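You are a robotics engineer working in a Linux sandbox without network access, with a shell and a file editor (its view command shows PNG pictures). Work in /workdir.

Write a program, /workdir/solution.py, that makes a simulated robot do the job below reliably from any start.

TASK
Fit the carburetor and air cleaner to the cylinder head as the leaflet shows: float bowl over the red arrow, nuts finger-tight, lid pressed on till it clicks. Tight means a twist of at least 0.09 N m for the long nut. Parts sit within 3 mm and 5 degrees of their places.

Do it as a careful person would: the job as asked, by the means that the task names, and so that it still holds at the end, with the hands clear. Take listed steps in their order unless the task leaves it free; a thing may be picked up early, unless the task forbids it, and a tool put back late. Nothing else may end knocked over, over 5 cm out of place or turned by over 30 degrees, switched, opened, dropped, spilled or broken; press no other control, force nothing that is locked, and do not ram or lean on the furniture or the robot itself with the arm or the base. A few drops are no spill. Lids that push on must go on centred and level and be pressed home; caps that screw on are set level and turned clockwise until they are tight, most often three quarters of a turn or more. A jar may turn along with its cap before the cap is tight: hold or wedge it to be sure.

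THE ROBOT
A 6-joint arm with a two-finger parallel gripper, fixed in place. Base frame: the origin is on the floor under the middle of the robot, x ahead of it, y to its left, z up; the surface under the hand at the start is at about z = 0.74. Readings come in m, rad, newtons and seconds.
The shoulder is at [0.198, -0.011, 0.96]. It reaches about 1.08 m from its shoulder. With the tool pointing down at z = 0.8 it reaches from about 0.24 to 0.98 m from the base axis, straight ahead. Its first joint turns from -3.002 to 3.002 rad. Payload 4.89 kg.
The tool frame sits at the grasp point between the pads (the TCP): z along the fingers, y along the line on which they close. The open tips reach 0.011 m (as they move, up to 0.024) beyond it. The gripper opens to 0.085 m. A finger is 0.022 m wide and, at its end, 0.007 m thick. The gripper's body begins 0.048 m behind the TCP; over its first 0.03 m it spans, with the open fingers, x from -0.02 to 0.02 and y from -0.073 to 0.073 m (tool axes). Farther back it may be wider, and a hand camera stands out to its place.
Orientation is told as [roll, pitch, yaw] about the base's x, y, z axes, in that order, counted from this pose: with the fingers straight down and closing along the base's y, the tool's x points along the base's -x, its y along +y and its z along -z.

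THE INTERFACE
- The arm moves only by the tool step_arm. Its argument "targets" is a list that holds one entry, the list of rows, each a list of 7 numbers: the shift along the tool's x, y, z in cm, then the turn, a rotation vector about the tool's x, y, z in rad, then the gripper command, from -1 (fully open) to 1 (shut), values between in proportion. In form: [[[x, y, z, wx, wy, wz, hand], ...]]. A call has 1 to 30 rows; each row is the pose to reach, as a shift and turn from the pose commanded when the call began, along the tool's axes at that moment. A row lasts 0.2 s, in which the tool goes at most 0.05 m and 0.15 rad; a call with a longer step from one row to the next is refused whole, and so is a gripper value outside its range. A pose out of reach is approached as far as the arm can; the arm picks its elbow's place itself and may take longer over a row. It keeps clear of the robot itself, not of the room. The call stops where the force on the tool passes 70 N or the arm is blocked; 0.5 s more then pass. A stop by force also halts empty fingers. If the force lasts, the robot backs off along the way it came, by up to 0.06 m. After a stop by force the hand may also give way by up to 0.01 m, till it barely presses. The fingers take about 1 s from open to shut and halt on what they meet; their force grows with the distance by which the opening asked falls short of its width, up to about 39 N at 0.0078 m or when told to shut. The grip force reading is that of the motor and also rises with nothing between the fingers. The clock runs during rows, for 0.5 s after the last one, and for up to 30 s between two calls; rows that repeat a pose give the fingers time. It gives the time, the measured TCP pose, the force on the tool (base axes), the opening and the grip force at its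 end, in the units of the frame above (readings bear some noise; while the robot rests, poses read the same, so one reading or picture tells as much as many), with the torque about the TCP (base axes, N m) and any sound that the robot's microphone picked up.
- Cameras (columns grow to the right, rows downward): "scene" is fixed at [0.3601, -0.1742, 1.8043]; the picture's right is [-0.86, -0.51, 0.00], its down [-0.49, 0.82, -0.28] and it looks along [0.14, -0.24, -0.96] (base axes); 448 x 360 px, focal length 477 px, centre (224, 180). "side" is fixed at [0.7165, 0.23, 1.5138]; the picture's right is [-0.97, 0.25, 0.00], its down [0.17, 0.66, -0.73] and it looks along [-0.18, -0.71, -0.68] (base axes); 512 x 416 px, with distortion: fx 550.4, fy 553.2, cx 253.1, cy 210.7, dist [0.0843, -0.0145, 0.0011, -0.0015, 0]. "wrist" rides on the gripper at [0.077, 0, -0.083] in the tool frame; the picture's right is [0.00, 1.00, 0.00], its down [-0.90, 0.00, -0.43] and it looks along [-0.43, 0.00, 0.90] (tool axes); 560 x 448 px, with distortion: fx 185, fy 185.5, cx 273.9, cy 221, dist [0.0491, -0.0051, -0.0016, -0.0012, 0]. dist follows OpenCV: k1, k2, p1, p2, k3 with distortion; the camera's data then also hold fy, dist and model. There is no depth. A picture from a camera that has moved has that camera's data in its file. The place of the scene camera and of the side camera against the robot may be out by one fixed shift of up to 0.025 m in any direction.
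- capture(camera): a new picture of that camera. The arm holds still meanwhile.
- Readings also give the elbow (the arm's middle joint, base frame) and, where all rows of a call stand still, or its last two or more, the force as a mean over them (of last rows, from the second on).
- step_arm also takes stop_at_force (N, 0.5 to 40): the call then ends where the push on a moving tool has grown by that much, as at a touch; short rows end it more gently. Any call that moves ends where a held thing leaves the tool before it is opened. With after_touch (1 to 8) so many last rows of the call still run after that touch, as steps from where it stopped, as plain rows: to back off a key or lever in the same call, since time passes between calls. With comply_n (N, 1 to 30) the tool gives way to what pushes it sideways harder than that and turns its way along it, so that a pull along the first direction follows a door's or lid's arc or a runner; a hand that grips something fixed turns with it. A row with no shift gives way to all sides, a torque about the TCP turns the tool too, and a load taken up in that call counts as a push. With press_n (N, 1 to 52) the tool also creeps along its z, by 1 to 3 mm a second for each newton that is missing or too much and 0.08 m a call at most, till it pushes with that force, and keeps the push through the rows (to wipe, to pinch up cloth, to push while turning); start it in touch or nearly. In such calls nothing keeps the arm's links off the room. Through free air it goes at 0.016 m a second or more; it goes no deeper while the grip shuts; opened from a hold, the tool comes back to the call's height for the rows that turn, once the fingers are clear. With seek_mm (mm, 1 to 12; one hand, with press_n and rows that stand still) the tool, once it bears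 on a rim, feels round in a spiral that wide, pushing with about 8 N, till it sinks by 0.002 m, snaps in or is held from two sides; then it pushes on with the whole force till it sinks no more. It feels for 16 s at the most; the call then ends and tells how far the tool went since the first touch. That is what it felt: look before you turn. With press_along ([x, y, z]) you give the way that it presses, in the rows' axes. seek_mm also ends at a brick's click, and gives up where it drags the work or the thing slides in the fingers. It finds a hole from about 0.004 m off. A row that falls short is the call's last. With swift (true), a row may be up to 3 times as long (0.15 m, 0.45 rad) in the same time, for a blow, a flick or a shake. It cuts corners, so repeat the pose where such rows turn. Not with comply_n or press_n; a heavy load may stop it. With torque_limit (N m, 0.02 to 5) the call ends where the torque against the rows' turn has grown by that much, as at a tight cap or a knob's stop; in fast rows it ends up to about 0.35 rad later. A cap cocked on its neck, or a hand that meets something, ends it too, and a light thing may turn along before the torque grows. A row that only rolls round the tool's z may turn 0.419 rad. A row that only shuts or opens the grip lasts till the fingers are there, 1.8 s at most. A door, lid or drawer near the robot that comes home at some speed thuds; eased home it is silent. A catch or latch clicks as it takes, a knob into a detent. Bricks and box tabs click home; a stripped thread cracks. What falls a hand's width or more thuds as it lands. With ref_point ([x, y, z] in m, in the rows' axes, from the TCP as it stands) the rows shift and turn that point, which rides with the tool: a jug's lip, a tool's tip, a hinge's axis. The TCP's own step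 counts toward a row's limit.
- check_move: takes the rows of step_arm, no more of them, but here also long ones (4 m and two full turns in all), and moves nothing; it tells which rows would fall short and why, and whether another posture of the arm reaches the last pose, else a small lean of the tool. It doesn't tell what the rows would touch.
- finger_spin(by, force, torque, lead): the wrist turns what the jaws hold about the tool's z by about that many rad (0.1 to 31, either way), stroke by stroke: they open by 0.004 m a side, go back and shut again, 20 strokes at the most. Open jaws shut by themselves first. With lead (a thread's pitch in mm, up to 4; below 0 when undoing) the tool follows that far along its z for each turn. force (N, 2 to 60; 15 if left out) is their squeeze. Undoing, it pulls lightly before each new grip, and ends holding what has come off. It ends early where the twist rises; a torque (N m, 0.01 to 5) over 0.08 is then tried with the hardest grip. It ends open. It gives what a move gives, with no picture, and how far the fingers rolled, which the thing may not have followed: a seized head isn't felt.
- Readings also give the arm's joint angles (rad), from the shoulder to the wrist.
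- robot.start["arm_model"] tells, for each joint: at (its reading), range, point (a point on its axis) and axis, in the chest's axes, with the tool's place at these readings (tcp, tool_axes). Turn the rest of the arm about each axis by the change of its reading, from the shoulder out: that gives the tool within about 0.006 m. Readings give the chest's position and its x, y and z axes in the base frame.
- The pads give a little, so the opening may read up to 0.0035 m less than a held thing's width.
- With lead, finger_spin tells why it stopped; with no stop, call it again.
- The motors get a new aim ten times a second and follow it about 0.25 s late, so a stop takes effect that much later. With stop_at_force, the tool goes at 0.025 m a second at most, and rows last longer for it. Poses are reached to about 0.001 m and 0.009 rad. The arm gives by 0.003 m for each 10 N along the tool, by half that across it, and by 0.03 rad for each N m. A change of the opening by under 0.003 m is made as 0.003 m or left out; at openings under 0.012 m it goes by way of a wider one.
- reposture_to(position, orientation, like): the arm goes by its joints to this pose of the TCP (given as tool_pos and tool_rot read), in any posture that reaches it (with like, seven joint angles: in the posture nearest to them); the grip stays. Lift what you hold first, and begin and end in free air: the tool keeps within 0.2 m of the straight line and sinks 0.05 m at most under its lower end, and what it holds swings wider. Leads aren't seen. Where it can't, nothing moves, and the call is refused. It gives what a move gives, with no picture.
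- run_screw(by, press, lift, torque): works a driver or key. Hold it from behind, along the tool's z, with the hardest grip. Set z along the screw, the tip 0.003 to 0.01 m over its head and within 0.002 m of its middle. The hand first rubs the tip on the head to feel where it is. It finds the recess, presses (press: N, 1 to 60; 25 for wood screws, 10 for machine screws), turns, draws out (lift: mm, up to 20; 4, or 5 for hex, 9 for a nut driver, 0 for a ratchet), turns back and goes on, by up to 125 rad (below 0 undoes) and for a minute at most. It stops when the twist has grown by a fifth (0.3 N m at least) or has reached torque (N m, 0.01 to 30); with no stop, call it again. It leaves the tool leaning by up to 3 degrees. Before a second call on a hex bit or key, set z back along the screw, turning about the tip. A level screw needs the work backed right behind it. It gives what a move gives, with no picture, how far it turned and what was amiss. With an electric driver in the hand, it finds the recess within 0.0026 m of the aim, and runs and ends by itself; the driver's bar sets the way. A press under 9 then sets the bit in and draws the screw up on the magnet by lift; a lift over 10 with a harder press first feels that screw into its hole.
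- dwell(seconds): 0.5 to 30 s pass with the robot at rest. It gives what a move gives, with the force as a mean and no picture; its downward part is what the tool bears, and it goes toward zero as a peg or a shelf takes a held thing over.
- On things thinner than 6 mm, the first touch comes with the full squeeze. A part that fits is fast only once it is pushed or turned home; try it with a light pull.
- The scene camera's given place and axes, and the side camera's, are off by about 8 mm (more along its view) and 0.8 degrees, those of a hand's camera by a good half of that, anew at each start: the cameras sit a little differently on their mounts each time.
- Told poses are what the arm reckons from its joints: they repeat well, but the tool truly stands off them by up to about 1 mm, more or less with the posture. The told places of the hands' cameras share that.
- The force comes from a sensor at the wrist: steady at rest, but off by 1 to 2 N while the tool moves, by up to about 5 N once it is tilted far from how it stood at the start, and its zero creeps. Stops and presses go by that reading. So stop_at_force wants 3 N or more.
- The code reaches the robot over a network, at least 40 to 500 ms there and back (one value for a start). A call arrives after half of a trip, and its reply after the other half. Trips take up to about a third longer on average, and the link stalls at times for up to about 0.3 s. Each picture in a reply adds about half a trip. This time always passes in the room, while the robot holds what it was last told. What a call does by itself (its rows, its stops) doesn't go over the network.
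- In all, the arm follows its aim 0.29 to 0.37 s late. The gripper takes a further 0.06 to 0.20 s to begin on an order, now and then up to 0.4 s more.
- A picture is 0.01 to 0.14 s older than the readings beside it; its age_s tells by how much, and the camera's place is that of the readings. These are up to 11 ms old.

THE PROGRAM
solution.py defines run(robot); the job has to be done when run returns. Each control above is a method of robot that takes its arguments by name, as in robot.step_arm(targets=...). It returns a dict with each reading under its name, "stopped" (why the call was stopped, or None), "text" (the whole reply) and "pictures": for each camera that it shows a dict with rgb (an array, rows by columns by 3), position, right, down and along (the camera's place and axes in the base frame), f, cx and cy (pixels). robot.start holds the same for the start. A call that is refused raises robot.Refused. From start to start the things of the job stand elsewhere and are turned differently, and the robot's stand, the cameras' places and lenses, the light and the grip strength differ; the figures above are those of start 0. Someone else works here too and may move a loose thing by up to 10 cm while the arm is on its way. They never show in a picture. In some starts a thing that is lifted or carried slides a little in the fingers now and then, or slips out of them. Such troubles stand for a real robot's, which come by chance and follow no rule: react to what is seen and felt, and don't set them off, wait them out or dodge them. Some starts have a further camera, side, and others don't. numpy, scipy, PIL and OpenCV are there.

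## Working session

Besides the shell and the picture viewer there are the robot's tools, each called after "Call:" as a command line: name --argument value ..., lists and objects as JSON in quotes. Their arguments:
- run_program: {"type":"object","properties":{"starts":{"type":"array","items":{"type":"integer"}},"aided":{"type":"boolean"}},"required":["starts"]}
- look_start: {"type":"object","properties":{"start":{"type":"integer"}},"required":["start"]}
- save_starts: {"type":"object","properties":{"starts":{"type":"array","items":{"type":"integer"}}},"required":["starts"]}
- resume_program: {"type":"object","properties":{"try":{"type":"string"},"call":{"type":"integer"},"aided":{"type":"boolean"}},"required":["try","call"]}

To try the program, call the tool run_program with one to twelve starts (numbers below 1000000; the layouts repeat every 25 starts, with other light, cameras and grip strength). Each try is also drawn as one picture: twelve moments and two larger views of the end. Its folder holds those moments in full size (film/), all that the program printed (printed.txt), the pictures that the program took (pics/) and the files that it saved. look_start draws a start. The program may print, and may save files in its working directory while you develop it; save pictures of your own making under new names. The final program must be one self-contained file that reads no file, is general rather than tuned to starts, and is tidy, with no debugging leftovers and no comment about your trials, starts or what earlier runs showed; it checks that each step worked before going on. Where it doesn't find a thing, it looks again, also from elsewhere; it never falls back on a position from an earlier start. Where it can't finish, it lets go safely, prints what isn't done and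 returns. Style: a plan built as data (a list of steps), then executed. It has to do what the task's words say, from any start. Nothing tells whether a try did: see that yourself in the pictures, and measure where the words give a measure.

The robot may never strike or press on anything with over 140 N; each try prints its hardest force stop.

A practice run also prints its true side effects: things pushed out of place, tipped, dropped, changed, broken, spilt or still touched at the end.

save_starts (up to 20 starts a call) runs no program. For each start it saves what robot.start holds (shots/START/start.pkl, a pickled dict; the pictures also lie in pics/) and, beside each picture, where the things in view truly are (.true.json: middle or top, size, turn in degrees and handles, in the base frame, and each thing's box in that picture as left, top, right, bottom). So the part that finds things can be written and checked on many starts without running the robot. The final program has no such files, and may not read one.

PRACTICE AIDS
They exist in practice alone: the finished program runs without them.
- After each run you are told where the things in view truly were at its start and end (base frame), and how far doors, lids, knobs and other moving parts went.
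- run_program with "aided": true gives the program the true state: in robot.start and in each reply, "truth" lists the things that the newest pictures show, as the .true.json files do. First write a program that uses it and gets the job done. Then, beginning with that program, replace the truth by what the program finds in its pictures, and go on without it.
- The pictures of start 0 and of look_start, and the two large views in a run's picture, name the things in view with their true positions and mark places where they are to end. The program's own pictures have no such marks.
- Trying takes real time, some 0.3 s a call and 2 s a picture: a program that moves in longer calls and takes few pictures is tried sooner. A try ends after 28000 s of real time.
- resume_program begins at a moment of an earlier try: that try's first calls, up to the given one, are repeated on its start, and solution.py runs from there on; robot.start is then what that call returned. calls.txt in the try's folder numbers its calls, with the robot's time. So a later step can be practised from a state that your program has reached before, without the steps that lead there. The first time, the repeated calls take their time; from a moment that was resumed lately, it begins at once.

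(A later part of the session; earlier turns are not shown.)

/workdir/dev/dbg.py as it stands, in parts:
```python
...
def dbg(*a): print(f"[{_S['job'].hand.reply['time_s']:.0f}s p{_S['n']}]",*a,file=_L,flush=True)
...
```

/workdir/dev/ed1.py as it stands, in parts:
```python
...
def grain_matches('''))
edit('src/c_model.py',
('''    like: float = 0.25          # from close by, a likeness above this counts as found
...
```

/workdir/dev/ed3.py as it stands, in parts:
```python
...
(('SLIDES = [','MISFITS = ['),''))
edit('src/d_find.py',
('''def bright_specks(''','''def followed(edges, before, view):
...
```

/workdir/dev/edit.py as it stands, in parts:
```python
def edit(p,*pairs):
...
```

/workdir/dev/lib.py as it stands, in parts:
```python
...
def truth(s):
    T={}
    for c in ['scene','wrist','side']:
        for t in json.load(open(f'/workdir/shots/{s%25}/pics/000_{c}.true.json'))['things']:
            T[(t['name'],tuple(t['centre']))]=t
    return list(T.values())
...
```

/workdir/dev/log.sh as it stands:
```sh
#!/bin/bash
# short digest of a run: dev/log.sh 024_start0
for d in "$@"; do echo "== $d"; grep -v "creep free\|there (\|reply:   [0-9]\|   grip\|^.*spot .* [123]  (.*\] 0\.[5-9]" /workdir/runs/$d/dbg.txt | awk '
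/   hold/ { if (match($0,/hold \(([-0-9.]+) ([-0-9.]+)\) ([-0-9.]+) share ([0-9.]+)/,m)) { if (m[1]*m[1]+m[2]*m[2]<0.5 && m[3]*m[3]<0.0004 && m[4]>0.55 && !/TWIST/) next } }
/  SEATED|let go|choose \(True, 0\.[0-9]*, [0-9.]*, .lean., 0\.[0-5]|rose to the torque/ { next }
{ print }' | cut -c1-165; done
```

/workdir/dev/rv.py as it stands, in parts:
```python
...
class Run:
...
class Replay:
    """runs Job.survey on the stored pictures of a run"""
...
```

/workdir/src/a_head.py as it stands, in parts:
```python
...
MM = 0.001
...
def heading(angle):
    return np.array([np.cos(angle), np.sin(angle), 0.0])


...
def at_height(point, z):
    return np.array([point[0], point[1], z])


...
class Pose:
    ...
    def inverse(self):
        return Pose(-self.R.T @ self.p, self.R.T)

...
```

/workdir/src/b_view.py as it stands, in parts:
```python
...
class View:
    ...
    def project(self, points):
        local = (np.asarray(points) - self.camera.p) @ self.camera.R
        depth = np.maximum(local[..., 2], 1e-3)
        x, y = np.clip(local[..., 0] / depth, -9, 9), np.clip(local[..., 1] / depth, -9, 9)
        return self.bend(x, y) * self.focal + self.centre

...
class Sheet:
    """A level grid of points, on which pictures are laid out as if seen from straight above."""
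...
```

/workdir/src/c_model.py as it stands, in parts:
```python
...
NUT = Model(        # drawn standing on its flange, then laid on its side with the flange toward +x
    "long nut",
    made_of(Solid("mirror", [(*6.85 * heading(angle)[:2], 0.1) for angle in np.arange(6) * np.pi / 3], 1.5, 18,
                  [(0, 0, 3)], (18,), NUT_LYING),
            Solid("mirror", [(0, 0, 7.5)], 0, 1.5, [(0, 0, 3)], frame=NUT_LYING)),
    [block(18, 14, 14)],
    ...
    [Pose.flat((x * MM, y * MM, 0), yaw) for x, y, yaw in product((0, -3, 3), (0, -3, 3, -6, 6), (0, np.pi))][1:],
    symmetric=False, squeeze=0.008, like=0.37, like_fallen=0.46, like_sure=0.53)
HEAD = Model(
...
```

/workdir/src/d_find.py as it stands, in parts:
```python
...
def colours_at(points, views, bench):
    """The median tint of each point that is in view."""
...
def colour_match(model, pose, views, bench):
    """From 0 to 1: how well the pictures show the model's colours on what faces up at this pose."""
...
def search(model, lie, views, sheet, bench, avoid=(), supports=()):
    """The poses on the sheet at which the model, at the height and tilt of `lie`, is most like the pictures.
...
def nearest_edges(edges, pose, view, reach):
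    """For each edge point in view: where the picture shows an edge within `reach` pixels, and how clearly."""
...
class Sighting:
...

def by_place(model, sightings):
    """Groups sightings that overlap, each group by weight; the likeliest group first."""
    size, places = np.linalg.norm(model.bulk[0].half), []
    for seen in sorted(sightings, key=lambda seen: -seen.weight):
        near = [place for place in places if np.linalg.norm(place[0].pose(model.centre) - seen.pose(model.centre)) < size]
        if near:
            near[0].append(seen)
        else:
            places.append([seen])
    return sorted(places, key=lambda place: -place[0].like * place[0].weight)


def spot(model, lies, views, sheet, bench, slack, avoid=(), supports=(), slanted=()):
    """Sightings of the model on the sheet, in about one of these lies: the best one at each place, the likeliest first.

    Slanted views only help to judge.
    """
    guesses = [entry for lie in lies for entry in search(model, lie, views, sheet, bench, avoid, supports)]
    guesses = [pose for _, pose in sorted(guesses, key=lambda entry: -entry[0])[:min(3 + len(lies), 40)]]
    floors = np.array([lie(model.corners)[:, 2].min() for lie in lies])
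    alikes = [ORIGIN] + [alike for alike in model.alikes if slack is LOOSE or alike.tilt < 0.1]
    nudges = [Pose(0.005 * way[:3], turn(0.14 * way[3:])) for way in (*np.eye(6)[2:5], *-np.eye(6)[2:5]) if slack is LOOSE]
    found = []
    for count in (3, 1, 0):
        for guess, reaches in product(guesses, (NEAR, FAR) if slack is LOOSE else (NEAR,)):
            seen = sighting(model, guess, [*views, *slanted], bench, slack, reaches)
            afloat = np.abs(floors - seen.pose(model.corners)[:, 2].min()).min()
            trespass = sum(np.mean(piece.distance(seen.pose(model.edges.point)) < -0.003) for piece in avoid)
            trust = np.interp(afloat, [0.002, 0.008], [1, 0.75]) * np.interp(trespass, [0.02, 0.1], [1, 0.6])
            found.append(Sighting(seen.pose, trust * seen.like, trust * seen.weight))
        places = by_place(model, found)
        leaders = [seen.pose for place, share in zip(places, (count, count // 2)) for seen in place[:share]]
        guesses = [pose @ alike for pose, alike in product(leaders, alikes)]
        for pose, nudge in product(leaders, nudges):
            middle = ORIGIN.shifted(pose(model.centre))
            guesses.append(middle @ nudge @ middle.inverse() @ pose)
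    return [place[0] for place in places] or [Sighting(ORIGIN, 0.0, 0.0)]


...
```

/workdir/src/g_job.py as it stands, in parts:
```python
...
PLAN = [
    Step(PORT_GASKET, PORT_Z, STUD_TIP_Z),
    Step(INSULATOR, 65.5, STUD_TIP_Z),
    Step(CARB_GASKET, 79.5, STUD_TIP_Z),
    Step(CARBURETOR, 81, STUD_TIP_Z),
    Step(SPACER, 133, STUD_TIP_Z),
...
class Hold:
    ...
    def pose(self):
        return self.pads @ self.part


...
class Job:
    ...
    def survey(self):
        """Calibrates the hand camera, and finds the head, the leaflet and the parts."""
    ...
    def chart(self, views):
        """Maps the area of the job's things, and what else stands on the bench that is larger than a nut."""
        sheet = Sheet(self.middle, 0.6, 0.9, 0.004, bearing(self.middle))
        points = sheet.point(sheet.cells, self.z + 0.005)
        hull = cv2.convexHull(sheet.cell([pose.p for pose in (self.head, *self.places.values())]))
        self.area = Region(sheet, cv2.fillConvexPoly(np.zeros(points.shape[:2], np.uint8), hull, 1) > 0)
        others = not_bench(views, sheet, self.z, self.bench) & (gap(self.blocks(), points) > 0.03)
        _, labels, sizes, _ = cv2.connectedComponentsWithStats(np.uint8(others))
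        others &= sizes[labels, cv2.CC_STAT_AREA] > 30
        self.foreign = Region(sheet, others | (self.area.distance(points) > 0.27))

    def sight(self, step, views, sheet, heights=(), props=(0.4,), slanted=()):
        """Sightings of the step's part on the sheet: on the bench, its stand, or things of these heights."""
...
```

```bash
cd /workdir && cp -r src src_v6 && cat > /tmp/e.py <<'EOF'
exec(open('/workdir/dev/edit.py').read())
edit('src/d_find.py',
('''def by_place(model, sightings):''','''def nut_likeness(pose, views, bench):
    """Glints blur a nut's edges, and any busy pattern has some like them; so it must stand out from an even ground."""
    ground = at_height(pose(NUT.centre), pose(NUT.corners)[:, 2].min())
    around = ground + [radius * heading(angle) for radius, angle in product((0.019, 0.023), np.arange(36) * np.pi / 18)]
    shares, evens = [], []
    for view in views:
        points, pixels, across, clarity = nearest_edges(NUT.edges, pose, view, 2.5)
        colours = colours_at(around, [view], bench)
        if len(points) > 4 and len(colours) > 9:
            blur = max(0.8, 0.7 * MM * view.focal[0] / view.camera.inverse()(pose.p)[2])
            shares.append(np.mean(clarity * (np.abs(np.sum((view.project(pose(points)) - pixels) * across, 1)) < blur)))
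            evens.append(np.mean(np.all(np.abs(colours - np.median(colours, 0)) < (0.35, 0.06, 0.06), 1)))
    return np.mean(shares) * np.mean(evens) * np.sqrt(colour_match(NUT, pose, views, bench)) if shares else 0.0


def by_place(model, sightings):'''),
('''            found.append(Sighting(seen.pose, trust * seen.like, trust * seen.weight))''',
'''            like = nut_likeness(seen.pose, views, bench) if model is NUT else seen.like
            found.append(Sighting(seen.pose, trust * like, trust * seen.weight))'''))
edit('src/c_model.py',('like=0.37, like_fallen=0.46, like_sure=0.53','like=0.37, like_fallen=0.41, like_sure=0.48'))
EOF
python3 /tmp/e.py; cat > dev/t32.py <<'EOF'
exec(open('/workdir/dev/lib.py').read())
for s in range(25):
    T=truth(s); names={m.model.name for m in PLAN}|{'cylinder head'}
    P=np.float32([t['centre'][:2] for t in T if t['name'] in names and t['name']!='long nut'])
    h=cv2.convexHull(P)
    print(s,len(P),[round(-cv2.pointPolygonTest(h,tuple(map(float,t['centre'][:2])),True),2) for t in T if t['name']=='long nut'],end=' | ')
EOF
python3 dev/t32.py; dev/log.sh 055_start206 055_start208 | head -120
```

```text
0 9 [-0.04, -0.02] | 1 9 [-0.07, -0.09] | 2 9 [-0.05, 0.04] | 3 9 [0.01, -0.09] | 4 9 [-0.07, -0.13] | 5 9 [0.12, -0.02] | 6 9 [-0.07, 0.05] | 7 9 [0.04, 0.2] | 8 9 [-0.07, 0.17] | 9 9 [-0.08, 0.07] | 10 9 [-0.03, -0.03] | 11 9 [-0.06, -0.08] | 12 9 [0.09, 0.16] | 13 9 [0.04, 0.1] | 14 9 [-0.07, -0.06] | 15 9 [-0.15, -0.08] | 16 9 [-0.01, -0.07] | 17 9 [0.08, -0.05] | 18 9 [0.02, -0.09] | 19 9 [0.29, -0.06] | 20 9 [0.04, 0.05] | 21 9 [-0.11, 0.08] | 22 9 [-0.09, -0.14] | 23 9 [0.09, 0.11] | 24 9 [0.2, 0.02] | == 055_start206
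[81s p12] SURVEY [-1.356 -2.956  0.38  -3.964 -5.679  1.   ] 0.7398 (715.3 350.7 739.1) rv(0.001 -0.001 -1.573) 0.78 13 missing []
[246s p31]     creep TOUCH (0.2 0.5 2.0) -0.2 0.1 3.0
[273s p35]     creep TOUCH (-0.1 0.2 134.2) -0.5 2.1 5.2
[281s p36]     creep TOUCH (0.0 0.4 133.7) 0.4 1.7 5.5
[321s p41]   choose (False, 2.71, 0.0588, 'lean', 0.79)
[347s p44]   free place (587.8 490.4 739.8) rv(0.000 0.000 2.942)
[436s p51]     reply: stopped in row 2: touch as was asked; the co   (-0.1 0.3 134.0) [0.2, 0.3, -1.6] 0.0588
[436s p51]     creep TOUCH (-0.1 0.3 134.0) 0.1 0.4 0.4
[444s p52]     creep TOUCH (-0.2 0.2 134.0) -0.2 0.9 4.1
[507s p61]    hold (-0.1 -0.0) 0.003 share 0.48 0.52 n=196 TRUE (-0.6 -0.6 3.0) tilt 3
[516s p61]     creep TOUCH (0.3 0.5 152.5) -0.2 -0.1 0.2 3.6
[518s p62]    hold (-0.3 0.0) 0.005 share 0.50 0.53 n=196 TRUE (-1.2 0.1 2.6) tilt 1
[526s p62]     creep TOUCH (-0.1 0.2 152.2) -0.6 -0.1 -0.2 2.2
[528s p63]    hold (-0.2 -0.0) 0.002 share 0.51 0.51 n=196 TRUE (-0.8 0.0 3.1) tilt 1
[536s p63]     creep TOUCH (0.8 0.1 152.2) 0.2 0.3 0.4 3.2
[538s p64]    hold (-0.2 -0.0) 0.003 share 0.50 0.52 n=196 TRUE (-1.0 -0.9 2.6) tilt 1
[547s p64]     creep TOUCH (-0.8 -0.2 152.3) 0.6 0.6 0.3 3.1
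[549s p65]    hold (0.2 0.1) -0.001 share 0.47 0.47 n=196 TRUE (-0.4 -0.5 3.1) tilt 1
[558s p65]     reply: stopped in row 3: touch as was asked; the co   (-0.2 1.0 152.1) [0.6, 0.0, 0.5] 0.0568
[558s p65]     creep TOUCH (-0.2 1.0 152.1) -0.2 0.1 -0.4 1.9 0.6
[560s p66]    hold (0.1 0.1) -0.001 share 0.47 0.48 n=196 TRUE (-0.7 0.3 2.2) tilt 1
[570s p66]     reply: stopped in row 3: touch as was asked; the co   (0.3 -1.0 152.0) [0.5, 0.1, 0.9] 0.0568
[570s p66]     creep TOUCH (0.3 -1.0 152.0) -0.1 -0.2 -0.3 2.2 0.8
[572s p67]    hold (0.2 0.2) -0.004 share 0.46 0.47 n=196 TRUE (-0.5 -0.6 2.2) tilt 0
[580s p67]     creep TOUCH (1.0 1.1 152.2) 0.1 0.4 0.4 2.8
[582s p68]    hold (0.2 0.1) -0.007 share 0.48 0.49 n=196 TRUE (-0.6 -0.5 2.9) tilt 1
[590s p68]     creep TOUCH (-0.7 -1.0 152.1) -0.1 0.1 0.1 2.4
[592s p69]    hold (0.2 0.0) -0.010 share 0.46 0.49 n=196 TRUE (-0.7 -0.5 2.9) tilt 1
[600s p69]     creep TOUCH (0.7 -0.6 152.2) 0.2 0.6 0.4 4.4
[602s p70]    hold (0.2 0.0) -0.012 share 0.49 0.50 n=196 TRUE (-1.0 -0.6 3.1) tilt 1
[611s p70]     creep TOUCH (-0.3 1.2 152.2) 0.4 0.6 0.2 3.8
[613s p71]    hold (0.3 -0.0) -0.012 share 0.47 0.47 n=196 TRUE (-1.3 0.2 2.5) tilt 1
[621s p71]     creep TOUCH (1.9 -0.1 152.4) 0.0 0.3 0.1 3.1
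[623s p72]    hold (0.2 -0.0) -0.015 share 0.48 0.49 n=196 TRUE (-0.6 0.1 2.2) tilt 1
[632s p72]     reply: stopped in row 2: touch as was asked; the co   (-2.0 -0.0 152.3) [0.2, 0.4, 0.6] 0.0568
[632s p72]     creep TOUCH (-2.0 -0.0 152.3) -0.5 -0.5 -0.4 0.3
[634s p73]    hold (0.2 -0.1) -0.015 share 0.49 0.50 n=196 TRUE (-1.0 -0.6 2.8) tilt 1
[642s p73]     creep TOUCH (-0.1 2.2 152.2) -0.2 -0.7 -0.6 2.6
[644s p74]    hold (0.3 -0.1) -0.016 share 0.48 0.49 n=196 TRUE (-0.7 -0.1 2.6) tilt 1
[652s p74]     creep TOUCH (-0.1 -2.0 152.3) 0.3 0.0 0.6 3.2
[652s p74] !! TROUBLE set_on it does not go on
[652s p74]   recover spacer plate held (714.2 350.8 907.7)
[656s p74]   free place (710.1 475.3 754.0) rv(-0.000 0.000 -1.633)
[698s p77] spot spacer plate 3 FALLEN (710.7 475.7 754.5) [-1 1 -109] 0.98 w25.3 /4.6 9s TRUE (710 475 756) y71 t0
[722s p80] spot spacer plate 4 FALLEN (710.7 475.7 753.7) [0 0 -109] 0.92 w33.7 /16.0 13s TRUE (710 475 756) y71 t0
[917s p102]     reply: stopped in row 5: the held thing left the to thud  (295.9 -4.5 113.2) [0.3, -1.8, 2.3] 0.006
[917s p102] !! TROUBLE move it slipped in the fingers
[917s p102]   recover long nut held (701.2 37.1 873.0)
[954s p105] spot long nut 3  (639.9 80.0 739.8) [0 0 155] 0.18 w4.0 /3.7 5s TRUE (741 -84 747) y-104 t91
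[983s p108] spot long nut 3 FALLEN (740.9 -83.1 739.5) [-12 1 166] 0.72 w15.9 /15.8 28s TRUE (741 -84 747) y-104 t91
[1041s p111] spot long nut 3 FALLEN (741.1 -82.1 739.9) [-14 0 167] 0.63 w13.7 /13.4 25s TRUE (741 -84 747) y-104 t91
[1097s p116]    hold (0.0 -0.0) 0.000 share 0.53 0.64 n=68 TRUE (-0.0 0.3 6.0) tilt 1
[1349s p123]   choose (True, 1.17, 0.0138, 'lean', 0.39)
[1368s p124]     reply: stopped in row 7: touch as was asked; the co   (825.8 361.1 794.9) [0.1, -1.6, 2.2] 0.0276
[1370s p124] !! TROUBLE take it is no longer where it was seen
[1370s p124]   recover long nut  (825.9 361.0 813.6)
[1400s p127]   choose (False, 2.02, 0.0182, 'lean', 0.0)
[1425s p130]   free place (826.8 325.5 740.4) rv(0.000 0.000 2.280)
[1518s p138]     reply: stopped in row 2: touch as was asked; the co   (21.8 0.3 147.8) [-1.2, -2.8, 1.8] 0.014
[1518s p138]     creep TOUCH (21.8 0.3 147.8) -0.2 -0.1 0.0 -0.1 -0.4 0.6
[1753s p148]    hold (-0.0 7.3) -0.002 share 0.44 0.79 n=133 TRUE (-0.1 -0.3 13.6) tilt 0
[1768s p149]    hold (0.1 7.5) -0.003 share 0.87 0.87 n=133 TRUE (0.2 0.2 14.4) tilt 0
[1810s p156]    hold (0.1 0.9) -0.002 share 0.91 0.91 n=114 TRUE (0.3 -0.2 4.8) tilt 0
[1818s p157]    hold (0.5 3.4) 0.015 share 0.72 0.88 n=114 TRUE (0.4 -0.6 3.3) tilt 1
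[1826s p157]     creep TOUCH (-0.5 -0.2 170.5) 0.2 0.1 0.4 -0.2 2.5
[1828s p158]    hold (0.3 4.0) 0.016 share 0.88 0.88 n=114 TRUE (-0.4 -0.1 4.6) tilt 0
[1837s p158]     creep TOUCH (-0.8 0.3 169.8) -0.1 -0.1 0.2 0.2 2.6
[1839s p159]    hold (0.2 4.1) 0.018 share 0.92 0.92 n=114 TRUE (-0.4 -0.5 4.0) tilt 0
[1935s p170]     reply: stopped in row 4: touch as was asked; the co   (715.1 350.7 948.5) [0.4, -0.5, 2.4] 0.03
[1938s p170]     reply:  snap  (715.2 351.0 946.7) [-2.8, -1.7, 20.0] 0.0308
== 055_start208
[76s p12] SURVEY [ 4.11   0.547  1.802 -3.292 -7.58   3.131] 0.7408 (616.8 350.2 740.4) rv(0.003 -0.002 -1.573) 0.74 13 missing []
[380s p44]     reply: stopped in row 2: touch as was asked; the co   (-0.1 -0.2 150.9) [0.1, -0.2, -2.0] 0.0588
[380s p44]     creep TOUCH (-0.1 -0.2 150.9) 0.0 0.2 0.0 0.8 -0.4
[383s p45]    hold (-0.7 0.5) -0.012 share 0.66 0.66 n=418 TRUE (3.3 -13.1 26.2) tilt 1
[392s p45]     reply: stopped in row 2: touch as was asked; the co   (0.0 0.2 151.0) [0.2, -0.1, -1.3] 0.0588
[392s p45]     creep TOUCH (0.0 0.2 151.0) 0.1 0.2 0.3 1.2 0.5
[395s p46]    hold (-0.6 0.4) -0.016 share 0.64 0.65 n=418 TRUE (3.3 -13.0 26.5) tilt 0
[418s p46]     reply: stopped in row 10: touch as was asked; the c   (0.5 -0.5 114.1) [-0.5, 0.3, -2.0] 0.0588
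[422s p46]     reply: stopped in row 5: touch as was asked; the co   (0.6 -0.4 113.4) [-2.8, 0.2, -2.7] 0.0588
[426s p46]     reply: stopped in row 4: touch as was asked; the co   (0.5 -0.3 114.4) [-2.9, 2.5, -3.3] 0.0588
[431s p46]     reply: stopped in row 5: touch as was asked; the co   (0.4 -0.3 112.9) [-3.2, 0.1, -3.2] 0.0588
[435s p46]     reply: stopped in row 4: touch as was asked; the co   (0.3 -0.6 114.7) [-3.0, 1.1, -3.1] 0.0588
[439s p46]     reply: stopped in row 4: touch as was asked; the co   (0.7 -0.2 114.8) [-3.1, 2.8, -3.4] 0.0588
[443s p46]     reply: stopped in row 3: touch as was asked; the co   (0.3 -0.4 116.5) [-2.4, 2.8, -2.8] 0.0588
[448s p46]     reply: stopped in row 4: touch as was asked; the co   (0.4 -0.5 116.3) [-2.6, 2.3, -3.0] 0.0588
[452s p46]     reply: stopped in row 5: touch as was asked; the co   (0.7 -0.2 115.9) [-3.2, 2.3, -3.4] 0.0588
[456s p46]     reply: stopped in row 4: touch as was asked; the co   (0.7 -0.0 116.6) [-2.6, 2.8, -3.4] 0.0588
[460s p46]     reply: stopped in row 4: touch as was asked; the co   (0.6 -0.4 119.0) [-0.5, 0.1, -2.4] 0.0588
[465s p46]     reply: stopped in row 8: touch as was asked; the co   (-0.2 -0.2 111.2) [-0.1, -1.7, -2.7] 0.0588
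[470s p46]     reply: stopped in row 7: touch as was asked; the co   (-0.5 -0.4 107.5) [-3.3, -1.6, -3.3] 0.0588
[665s p67]   choose (False, 2.03, 0.0138, 'lean', 0.0)
[693s p70]   free place (637.5 219.1 741.4) rv(0.000 0.000 2.686)
[797s p78]     reply: stopped in row 2: touch as was asked; the co   (-21.4 -0.1 148.2) [-1.0, 1.3, 2.8] 0.0137
[797s p78]     creep TOUCH (-21.4 -0.1 148.2) 0.3 -0.1 -0.2 0.3 0.2 0.8
[1063s p88]     reply: stopped in row 5: the held thing left the to   (365.0 216.7 50.6) [1.3, -1.7, -0.8] 0.0048
[1063s p88] !! TROUBLE move it slipped in the fingers
[1063s p88]   recover long nut held (849.0 -21.8 812.7)
[1138s p96]    hold (0.0 0.0) -0.000 share 0.34 0.38 n=83 TRUE (1.9 0.4 1.8) tilt 1
[1147s p96]     reply: stopped in row 2: touch as was asked; the co   (21.4 -0.1 153.1) [-0.7, 2.5, 2.7] 0.012
[1147s p96]     creep TOUCH (21.4 -0.1 153.1) 0.5 0.2 0.9 0.8
[1150s p97]    hold (0.0 -0.0) 0.000 share 0.37 0.41 n=83 TRUE (1.7 0.8 2.3) tilt 1
[1159s p97]     reply: stopped in row 2: touch as was asked; the co   (21.8 -0.1 153.1) [-0.9, 2.5, 3.4] 0.012
[1159s p97]     creep TOUCH (21.8 -0.1 153.1) -0.2 0.2 0.3 1.2
[1162s p98]    hold (0.0 0.0) 0.000 share 0.37 0.42 n=83 TRUE (1.5 0.5 2.5) tilt 1
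[1171s p98]     reply: stopped in row 2: touch as was asked; the co   (22.4 0.4 153.1) [-1.1, 2.4, 2.4] 0.012
[1171s p98]     creep TOUCH (22.4 0.4 153.1) -0.2 0.1 -0.2 0.3
[1173s p99]    hold (0.0 -0.0) 0.000 share 0.48 0.49 n=83 TRUE (1.9 0.4 2.7) tilt 1
[1183s p99]     reply: stopped in row 2: touch as was asked; the co   (20.6 0.1 153.1) [-1.0, 2.4, 3.0] 0.012
[1183s p99]     creep TOUCH (20.6 0.1 153.1) -0.4 0.1 0.1 0.9
[1185s p100]    hold (0.0 -0.0) 0.000 share 0.42 0.45 n=83 TRUE (1.1 0.5 2.5) tilt 1
[1195s p100]     reply: stopped in row 2: touch as was asked; the co   (21.5 0.9 153.1) [-0.7, 2.7, 3.7] 0.012
[1195s p100]     creep TOUCH (21.5 0.9 153.1) 0.1 0.5 1.4 1.8
[1197s p101]    hold (0.0 0.0) 0.000 share 0.39 0.39 n=83 TRUE (1.8 0.1 2.5) tilt 1
[1207s p101]     reply: stopped in row 2: touch as was asked; the co   (21.6 -0.8 153.1) [-0.8, 2.8, 2.8] 0.012
[1207s p101]     creep TOUCH (21.6 -0.8 153.1) -0.2 -0.3 -0.4 0.6
[1209s p102]    hold (0.0 0.0) 0.000 share 0.37 0.39 n=83 TRUE (1.8 0.7 2.7) tilt 1
[1219s p102]     reply: stopped in row 2: touch as was asked; the co   (22.5 1.3 153.0) [-0.9, 2.4, 3.1] 0.012
[1219s p102]     creep TOUCH (22.5 1.3 153.0) -0.5 -0.3 -0.2 0.8
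```

```bash
cd /workdir && sed -i 's/self.area.distance(points) > 0.27/self.area.distance(points) > 0.42/' src/g_job.py && dev/log.sh 055_start208 | tail -n +42 | grep -v "reply: stopped in row 2: touch" | cut -c1-150 | tail -40; grep -n "p4[67]\]\|p48\]\|p49\]" runs/055_start208/dbg.txt | tail -8 | cut -c1-170; dev/log.sh 055_start213 | head -40| cut -c1-150; ls runs/055_start208; tail -5 runs/055_start208/printed.txt
```

```text
[1195s p100]     creep TOUCH (21.5 0.9 153.1) 0.1 0.5 1.4 1.8
[1197s p101]    hold (0.0 0.0) 0.000 share 0.39 0.39 n=83 TRUE (1.8 0.1 2.5) tilt 1
[1207s p101]     creep TOUCH (21.6 -0.8 153.1) -0.2 -0.3 -0.4 0.6
[1209s p102]    hold (0.0 0.0) 0.000 share 0.37 0.39 n=83 TRUE (1.8 0.7 2.7) tilt 1
[1219s p102]     creep TOUCH (22.5 1.3 153.0) -0.5 -0.3 -0.2 0.8
[1221s p103]    hold (0.0 0.0) 0.000 share 0.45 0.45 n=83 TRUE (0.9 0.4 2.6) tilt 1
[1231s p103]     creep TOUCH (20.7 -1.1 152.8) 0.1 0.0 0.1 1.1
[1233s p104]    hold (0.0 0.0) 0.000 share 0.51 0.52 n=83 TRUE (1.7 0.2 2.4) tilt 1
[1243s p104]     creep TOUCH (22.1 -1.3 153.0) 0.1 -0.1 -0.2 1.1
[1245s p105]    hold (0.0 0.0) 0.000 share 0.39 0.39 n=83 TRUE (1.1 0.6 2.3) tilt 1
[1255s p105]     creep TOUCH (20.6 1.5 153.0) 0.4 0.4 0.1 1.1
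[1257s p106]    hold (-0.0 0.0) 0.000 share 0.36 0.39 n=83 TRUE (1.7 0.2 2.0) tilt 1
[1267s p106]     creep TOUCH (23.3 0.3 153.0) -0.1 -0.2 -0.2 1.3
[1269s p107]    hold (0.0 0.0) 0.000 share 0.38 0.43 n=83 TRUE (1.2 0.8 1.9) tilt 1
[1279s p107]     creep TOUCH (20.1 0.1 153.1) 0.3 0.3 0.7 1.2
[1281s p108]    hold (0.0 0.0) 0.000 share 0.49 0.49 n=83 TRUE (1.9 -0.0 2.9) tilt 1
[1291s p108]     creep TOUCH (21.4 1.6 152.8) -0.1 -0.5 0.0 0.5
[1293s p109]    hold (0.0 0.0) 0.000 share 0.49 0.49 n=83 TRUE (1.8 0.5 2.3) tilt 1
[1303s p109]     creep TOUCH (21.7 -2.1 153.0) 0.2 0.1 -0.2 1.0
[1303s p109] !! TROUBLE set_on it does not go on
[1303s p109]   recover long nut held (592.9 334.0 909.7)
[1307s p109]   free place (617.5 239.1 741.4) rv(0.000 0.000 0.801)
[1326s p109]     creep TOUCH (104.7 7.3 12.6) 0.1
[1415s p117]     creep TOUCH (21.5 0.1 148.0) -0.2 0.0 0.1 -0.1 -0.1 0.1
[1670s p127]     reply: stopped in row 1: touch as was asked; the co   (0.4 -0.4 141.4) [-0.5, -0.6, 0.3] 0.0449
[1670s p127]     creep TOUCH (0.4 -0.4 141.4) 0.6 0.7
[1670s p128]    hold (-0.1 0.9) -0.019 share 0.72 0.77 n=134 TRUE (0.5 -1.1 13.5) tilt 1
[1712s p133]     reply: stopped in row 7: the held thing left the to   (719.1 118.1 764.9) [-0.1, -0.6, 0.3] 0.0379
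[1714s p135]    hold (-0.4 1.8) -0.019 share 0.83 0.83 n=133 TRUE (-0.1 0.3 4.4) tilt 0
[1727s p136]    hold (-0.4 8.3) -0.033 share 0.32 0.75 n=133 TRUE (0.3 -1.4 5.5) tilt 1
[1739s p137]    hold (-0.6 8.5) -0.039 share 0.74 0.75 n=133 TRUE (0.6 -1.3 5.9) tilt 2
[1836s p148]     reply: stopped in row 4: touch as was asked; the co   (616.4 349.1 949.4) [-0.4, -0.2, 1.4] 0.03
[1839s p148]     reply:  snap  (616.4 349.7 947.7) [-3.6, -1.0, 19.3] 0.0307
71:[465s p46]     reply: stopped in row 8: touch as was asked; the co   (-0.2 -0.2 111.2) [-0.1, -1.7, -2.7] 0.0588
72:[470s p46]     reply: stopped in row 7: touch as was asked; the co   (-0.5 -0.4 107.5) [-3.3, -1.6, -3.3] 0.0588
73:[479s p46]     creep free (0.1 -1.0 81.2) 0.2 0.3
74:[481s p46]    grip 0.0698 -> 0.0703 0.0 [0.1, -0.6, 0.5]
75:[481s p46]   let go (0.1 -1.0 81.2) rv(-0.004 0.009 0.005) base None
76:[497s p48]   SEATED carburetor (0.6 0.8 80.6) rv(0.005 -0.003 0.003) 0.53 TRUE (603 347 847) y-90 t0
77:[506s p49] spot spacer plate 1  (700.3 461.3 755.2) [-0 -0 76] 0.95 w14.2  1s TRUE (699 461 756) y-104 t0
78:[506s p49]   choose (True, 0.68, 0.0588, 'lean', 0.26)
== 055_start213
[78s p12] SURVEY [ 0.067 -3.368 -1.338  7.747  1.908 -0.629] 0.7403 (646.5 -294.6 740.3) rv(0.002 -0.003 -2.357) 0.70 13 missing []
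[160s p22] spot insulator block 2  (724.3 -372.5 740.2) [0 -0 110] 0.43 w11.7 /6.5 2s TRUE (713 -376 747) y110 t0
[193s p27]     creep TOUCH (0.2 0.6 151.2) -0.1 1.0 1.1 2.4
[205s p28]     reply: stopped in row 2: touch as was asked; the co   (-0.0 -0.3 151.1) [1.1, 0.3, 1.6] 0.0339
[205s p28]     creep TOUCH (-0.0 -0.3 151.1) 0.4 0.4 0.5 1.1 1.4
[216s p29]     reply: stopped in row 2: touch as was asked; the co   (0.9 0.2 151.2) [0.0, 0.3, 1.5] 0.0339
[216s p29]     creep TOUCH (0.9 0.2 151.2) -0.8 -0.6 -0.4 0.6 0.8
[228s p30]     reply: stopped in row 2: touch as was asked; the co   (-1.3 0.9 151.0) [0.3, -0.6, 1.4] 0.0339
[228s p30]     creep TOUCH (-1.3 0.9 151.0) 0.2 0.7 0.7 1.5 1.5
[240s p31]     reply: stopped in row 2: touch as was asked; the co   (0.4 0.7 151.3) [0.5, 0.3, 0.9] 0.0339
[240s p31]     creep TOUCH (0.4 0.7 151.3) 0.1 0.6 0.3 0.6 0.8
[242s p32]    hold (-0.2 0.2) -0.021 share 0.71 0.75 n=262 TRUE (0.1 13.9 7.1) tilt 0
[251s p32]     creep TOUCH (-0.5 -0.7 150.2) 1.1 0.9 1.3 1.3 4.1
[253s p33]    hold (-0.1 0.2) -0.024 share 0.75 0.76 n=262 TRUE (0.1 13.0 7.9) tilt 1
[262s p33]     reply: stopped in row 2: touch as was asked; the co   (1.0 1.1 151.1) [-0.3, -0.1, 1.1] 0.0339
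[262s p33]     creep TOUCH (1.0 1.1 151.1) 0.2 -0.1 0.5 0.7 1.0
[264s p34]    hold (-0.1 0.1) -0.024 share 0.73 0.75 n=262 TRUE (-0.2 13.3 7.0) tilt 0
[356s p42]     reply: stopped in row 2: touch as was asked; the co   (0.2 0.2 134.7) [0.8, -0.8, 1.4] 0.0609
[356s p42]     creep TOUCH (0.2 0.2 134.7) 0.1 1.1 0.5
[364s p43]     reply: stopped in row 2: touch as was asked; the co   (0.1 0.2 134.4) [0.4, 0.1, 1.1] 0.0609
[364s p43]     creep TOUCH (0.1 0.2 134.4) 0.3 1.5 0.9
[373s p44]     reply: stopped in row 2: touch as was asked; the co   (0.3 -0.3 134.7) [0.4, -0.1, 1.3] 0.0609
[373s p44]     creep TOUCH (0.3 -0.3 134.7) 0.5 1.2 0.7
[382s p45]     reply: stopped in row 2: touch as was asked; the co   (-0.5 0.4 134.0) [0.3, 0.0, 0.4] 0.0609
[382s p45]     creep TOUCH (-0.5 0.4 134.0) -0.1 0.8 -0.4
[390s p46]     creep TOUCH (-0.4 0.7 133.9) 0.2 -0.2 4.2
[398s p47]     reply: stopped in row 2: touch as was asked; the co   (0.1 -0.1 134.3) [0.2, -0.7, 1.4] 0.0609
[398s p47]     creep TOUCH (0.1 -0.1 134.3) 0.8 0.9 1.1
[400s p48]    hold (0.3 -0.1) 0.023 share 0.68 0.69 n=198 TRUE (0.7 -0.8 0.4) tilt 1
[407s p48]     reply: stopped in row 2: touch as was asked; the co   (0.2 0.3 134.3) [0.6, 0.1, 1.3] 0.0609
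[407s p48]     creep TOUCH (0.2 0.3 134.3) 0.0 -0.3 -0.9
[409s p49]    hold (0.4 -0.1) 0.026 share 0.72 0.72 n=198 TRUE (0.3 -0.6 0.3) tilt 1
[452s p53] spot carburetor 2  (735.4 -115.5 740.3) [-0 0 -4] 0.15 w5.0 /3.6 3s TRUE (741 -133 766) y13 t0
[470s p56] spot carburetor 3 FALLEN (735.4 -122.5 740.8) [-0 0 13] 0.59 w25.2 /24.5 115s TRUE (741 -133 766) y13 t0
[525s p59] spot carburetor 4 FALLEN (735.3 -122.5 740.8) [-0 -0 13] 0.56 w33.6 /32.8 115s TRUE (741 -133 766) y13 t0
[604s p64]     reply: stopped in row 2: touch as was asked; the co   (0.1 0.3 133.7) [0.1, -0.1, -1.5] 0.0589
[604s p64]     creep TOUCH (0.1 0.3 133.7) 0.3 0.4 0.2
[613s p65]     reply: stopped in row 2: touch as was asked; the co   (0.1 0.3 133.6) [0.1, 0.0, -1.6] 0.0589
[613s p65]     creep TOUCH (0.1 0.3 133.6) -0.3 0.0 -0.2
calls.txt
dbg.pkl
dbg.txt
film
film.png
pics
printed.txt
solution.py
long nut: it does not go on
long nut: fitted
pleated filter: fitted
foam pad: fitted
air cleaner lid: fitted
```

```bash
cd /workdir && awk 'length>120 {print FILENAME":"FNR": "length": "$0}' src/*.py; python3 -m pyflakes --version 2>/dev/null; cat > dev/t33.py <<'EOF'
exec(open('/workdir/dev/rv.py').read())
import re
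from multiprocessing import Pool
def one(a):
    d,n=a; r=Run(d); s=int(d.split('start')[1]); j=Replay(r,s); j.survey()
    out=[]
    step=PLAN[7]
    for k in n:
        V=[r.view(q) for q in (k-2,k-1,k)]
        l=[l for l in open(d+'/dbg.txt') if f'p{k}] spot long nut' in l][0]
        mid=np.array(re.search(r'\((.*?)\)',l)[1].split(),float)*MM
        j.places.pop(PLAN[6],None); j.places.pop(PLAN[7],None)
        t=time.time(); R=j.sight(step,V,Sheet(mid,.09,.09,.001))
        out.append(f"{l.strip()[:130]}\n   -> {[((e.pose.p*1000).round(),round(e.like,2)) for e in R[:2]]} {time.time()-t:.0f}s")
    return out
import subprocess
d='/workdir/runs/055_start213'
ks=[int(re.search(r'p(\d+)\]',l)[1]) for l in open(d+'/dbg.txt') if 'spot long nut 3  (' in l]
print(ks)
print('\n'.join(one((d,ks[:6]))))
EOF
export OMP_NUM_THREADS=1 OPENBLAS_NUM_THREADS=1; python3 dev/t33.py
```

```text
src/c_model.py:196: 125:         sides = [turn(np.radians([0, pitch, 0])) @ turn(np.radians([roll, 0, 0])) for roll, pitch in ((0, 0), *self.tumbles)]
src/c_model.py:198: 124:         propped = [turn(way * angle) @ side for side in sides if abs(side[2, 2]) > 0.999 for angle in props for way in ways]
src/c_model.py:299: 122:     [block(124, 60, 4)] + [piece for i in (-1, 1) for piece in (block(116, 3, 12, y=25 * i), block(3, 52, 12, x=57 * i))],
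src/c_model.py:323: 123:         + [outline([(0, -73.3, 0.1), (-18.7, -46.3, 0.1), (18.7, -46.3, 0.1)], 18), outline(HOLES[:1], PORT_Z, hole=True)],
src/c_model.py:325: 121:     [block(156, 144, 18, y=-4), block(68, 82, PORT_Z, y=6), block(24, 52, 58, x=-44, y=7), block(44, 18, 56, x=54, y=12)]
src/d_find.py:220: 122:         near = [place for place in places if np.linalg.norm(place[0].pose(model.centre) - seen.pose(model.centre)) < size]
src/d_find.py:237: 123:     nudges = [Pose(0.005 * way[:3], turn(0.14 * way[3:])) for way in (*np.eye(6)[2:5], *-np.eye(6)[2:5]) if slack is LOOSE]
src/e_arm.py:9: 123:     """The arm at a tool pose: its first joint's angle, its last joint's, and the corners of its wrist from the hand up."""
src/f_plan.py:50: 123:                      key=lambda option: np.linalg.norm(np.diff([stop.p for stop in stops(*option)], axis=0), axis=1).sum())
src/g_job.py:38: 121: FEELING = 0.9 * MM * np.array([(x, y, 0) for x, y in ((0, 0), (0, 0), (1, 0), (-1, 0), (0, 1), (0, -1), (1, 1), (-1, -1),
src/g_job.py:129: 121:             tool = Pose(heading(ahead) * radius + heading(ahead + np.pi / 2) * offset + UP * z, tool_axes(ahead + swing))
src/g_job.py:303: 124:             return [self.seat(step) @ Pose.flat((0, 0, 0), yaw) @ NUT_LYING.inverse() for yaw in np.arange(24) * np.pi / 12]
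src/g_job.py:340: 126:             room = self.room(tool, grasp.opening, blocks, HOVER, pose.R @ grasp.approach) if grasp.fits or not must_fit else 0
src/g_job.py:373: 124:         rooms = [self.room(stand.shifted(UP * 0.003) @ held.inverse(), self.hold.grasp.opening, blocks) for stand in stands]
src/g_job.py:522: 122:                 if self.room_to_set(step, goal, self.measure_hold(), self.hold.grasp.opening, self.blocks(step)) < -0.002:
src/g_job.py:557: 125:         edges = model.edges.above(12) if model is FILTER else model.edges       # the lip of the base hides the filter's foot
src/g_job.py:581: 122:         tool = Pose(self.seat(step)(UP * (0.007 + tip_reach(0.012))), tool_axes(ahead + wrap(nut.yaw - ahead, np.pi / 3)))
[88, 100, 166, 236, 305]
[807s p88] spot long nut 3  (429.6 -541.9 741.1) [-0 -0 19] 0.46 w10.2 /9.2 5s TRUE (431 -541 747) y-161 t93
   -> [(array([ 430., -542.,  741.]), np.float64(0.46)), (array([ 427., -529.,  741.]), np.float64(0.11))] 6s
[1092s p100] spot long nut 3  (333.9 -426.5 740.8) [0 0 -100] 0.32 w7.1 /6.9 5s TRUE (335 -426 747) y75 t93
   -> [(array([ 334., -426.,  741.]), np.float64(0.46)), (array([ 374., -353.,  740.]), np.float64(0.16))] 6s
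[1764s p166] spot long nut 3  (658.3 -610.7 740.3) [-0 -0 -138] 0.32 w7.2 /7.2 5s TRUE (662 -278 890) y80 t0
   -> [(array([ 637., -689.,  740.]), np.float64(0.17)), (array([ 658., -611.,  740.]), np.float64(0.04))] 5s
[2506s p236] spot long nut 3  (486.7 -413.1 740.4) [-0 0 47] 0.26 w5.8 /5.7 4s TRUE (335 -426 747) y75 t93
   -> [(array([ 484., -415.,  741.]), np.float64(0.32)), (array([ 467., -398.,  740.]), np.float64(0.23))] 5s
[3204s p305] spot long nut 3  (723.0 -548.6 740.5) [-0 -0 -138] 0.35 w7.7 /7.5 4s TRUE (662 -278 890) y80 t0
   -> [(array([ 719., -552.,  741.]), np.float64(0.21)), (array([ 675., -532.,  741.]), np.float64(0.11))] 5s
```

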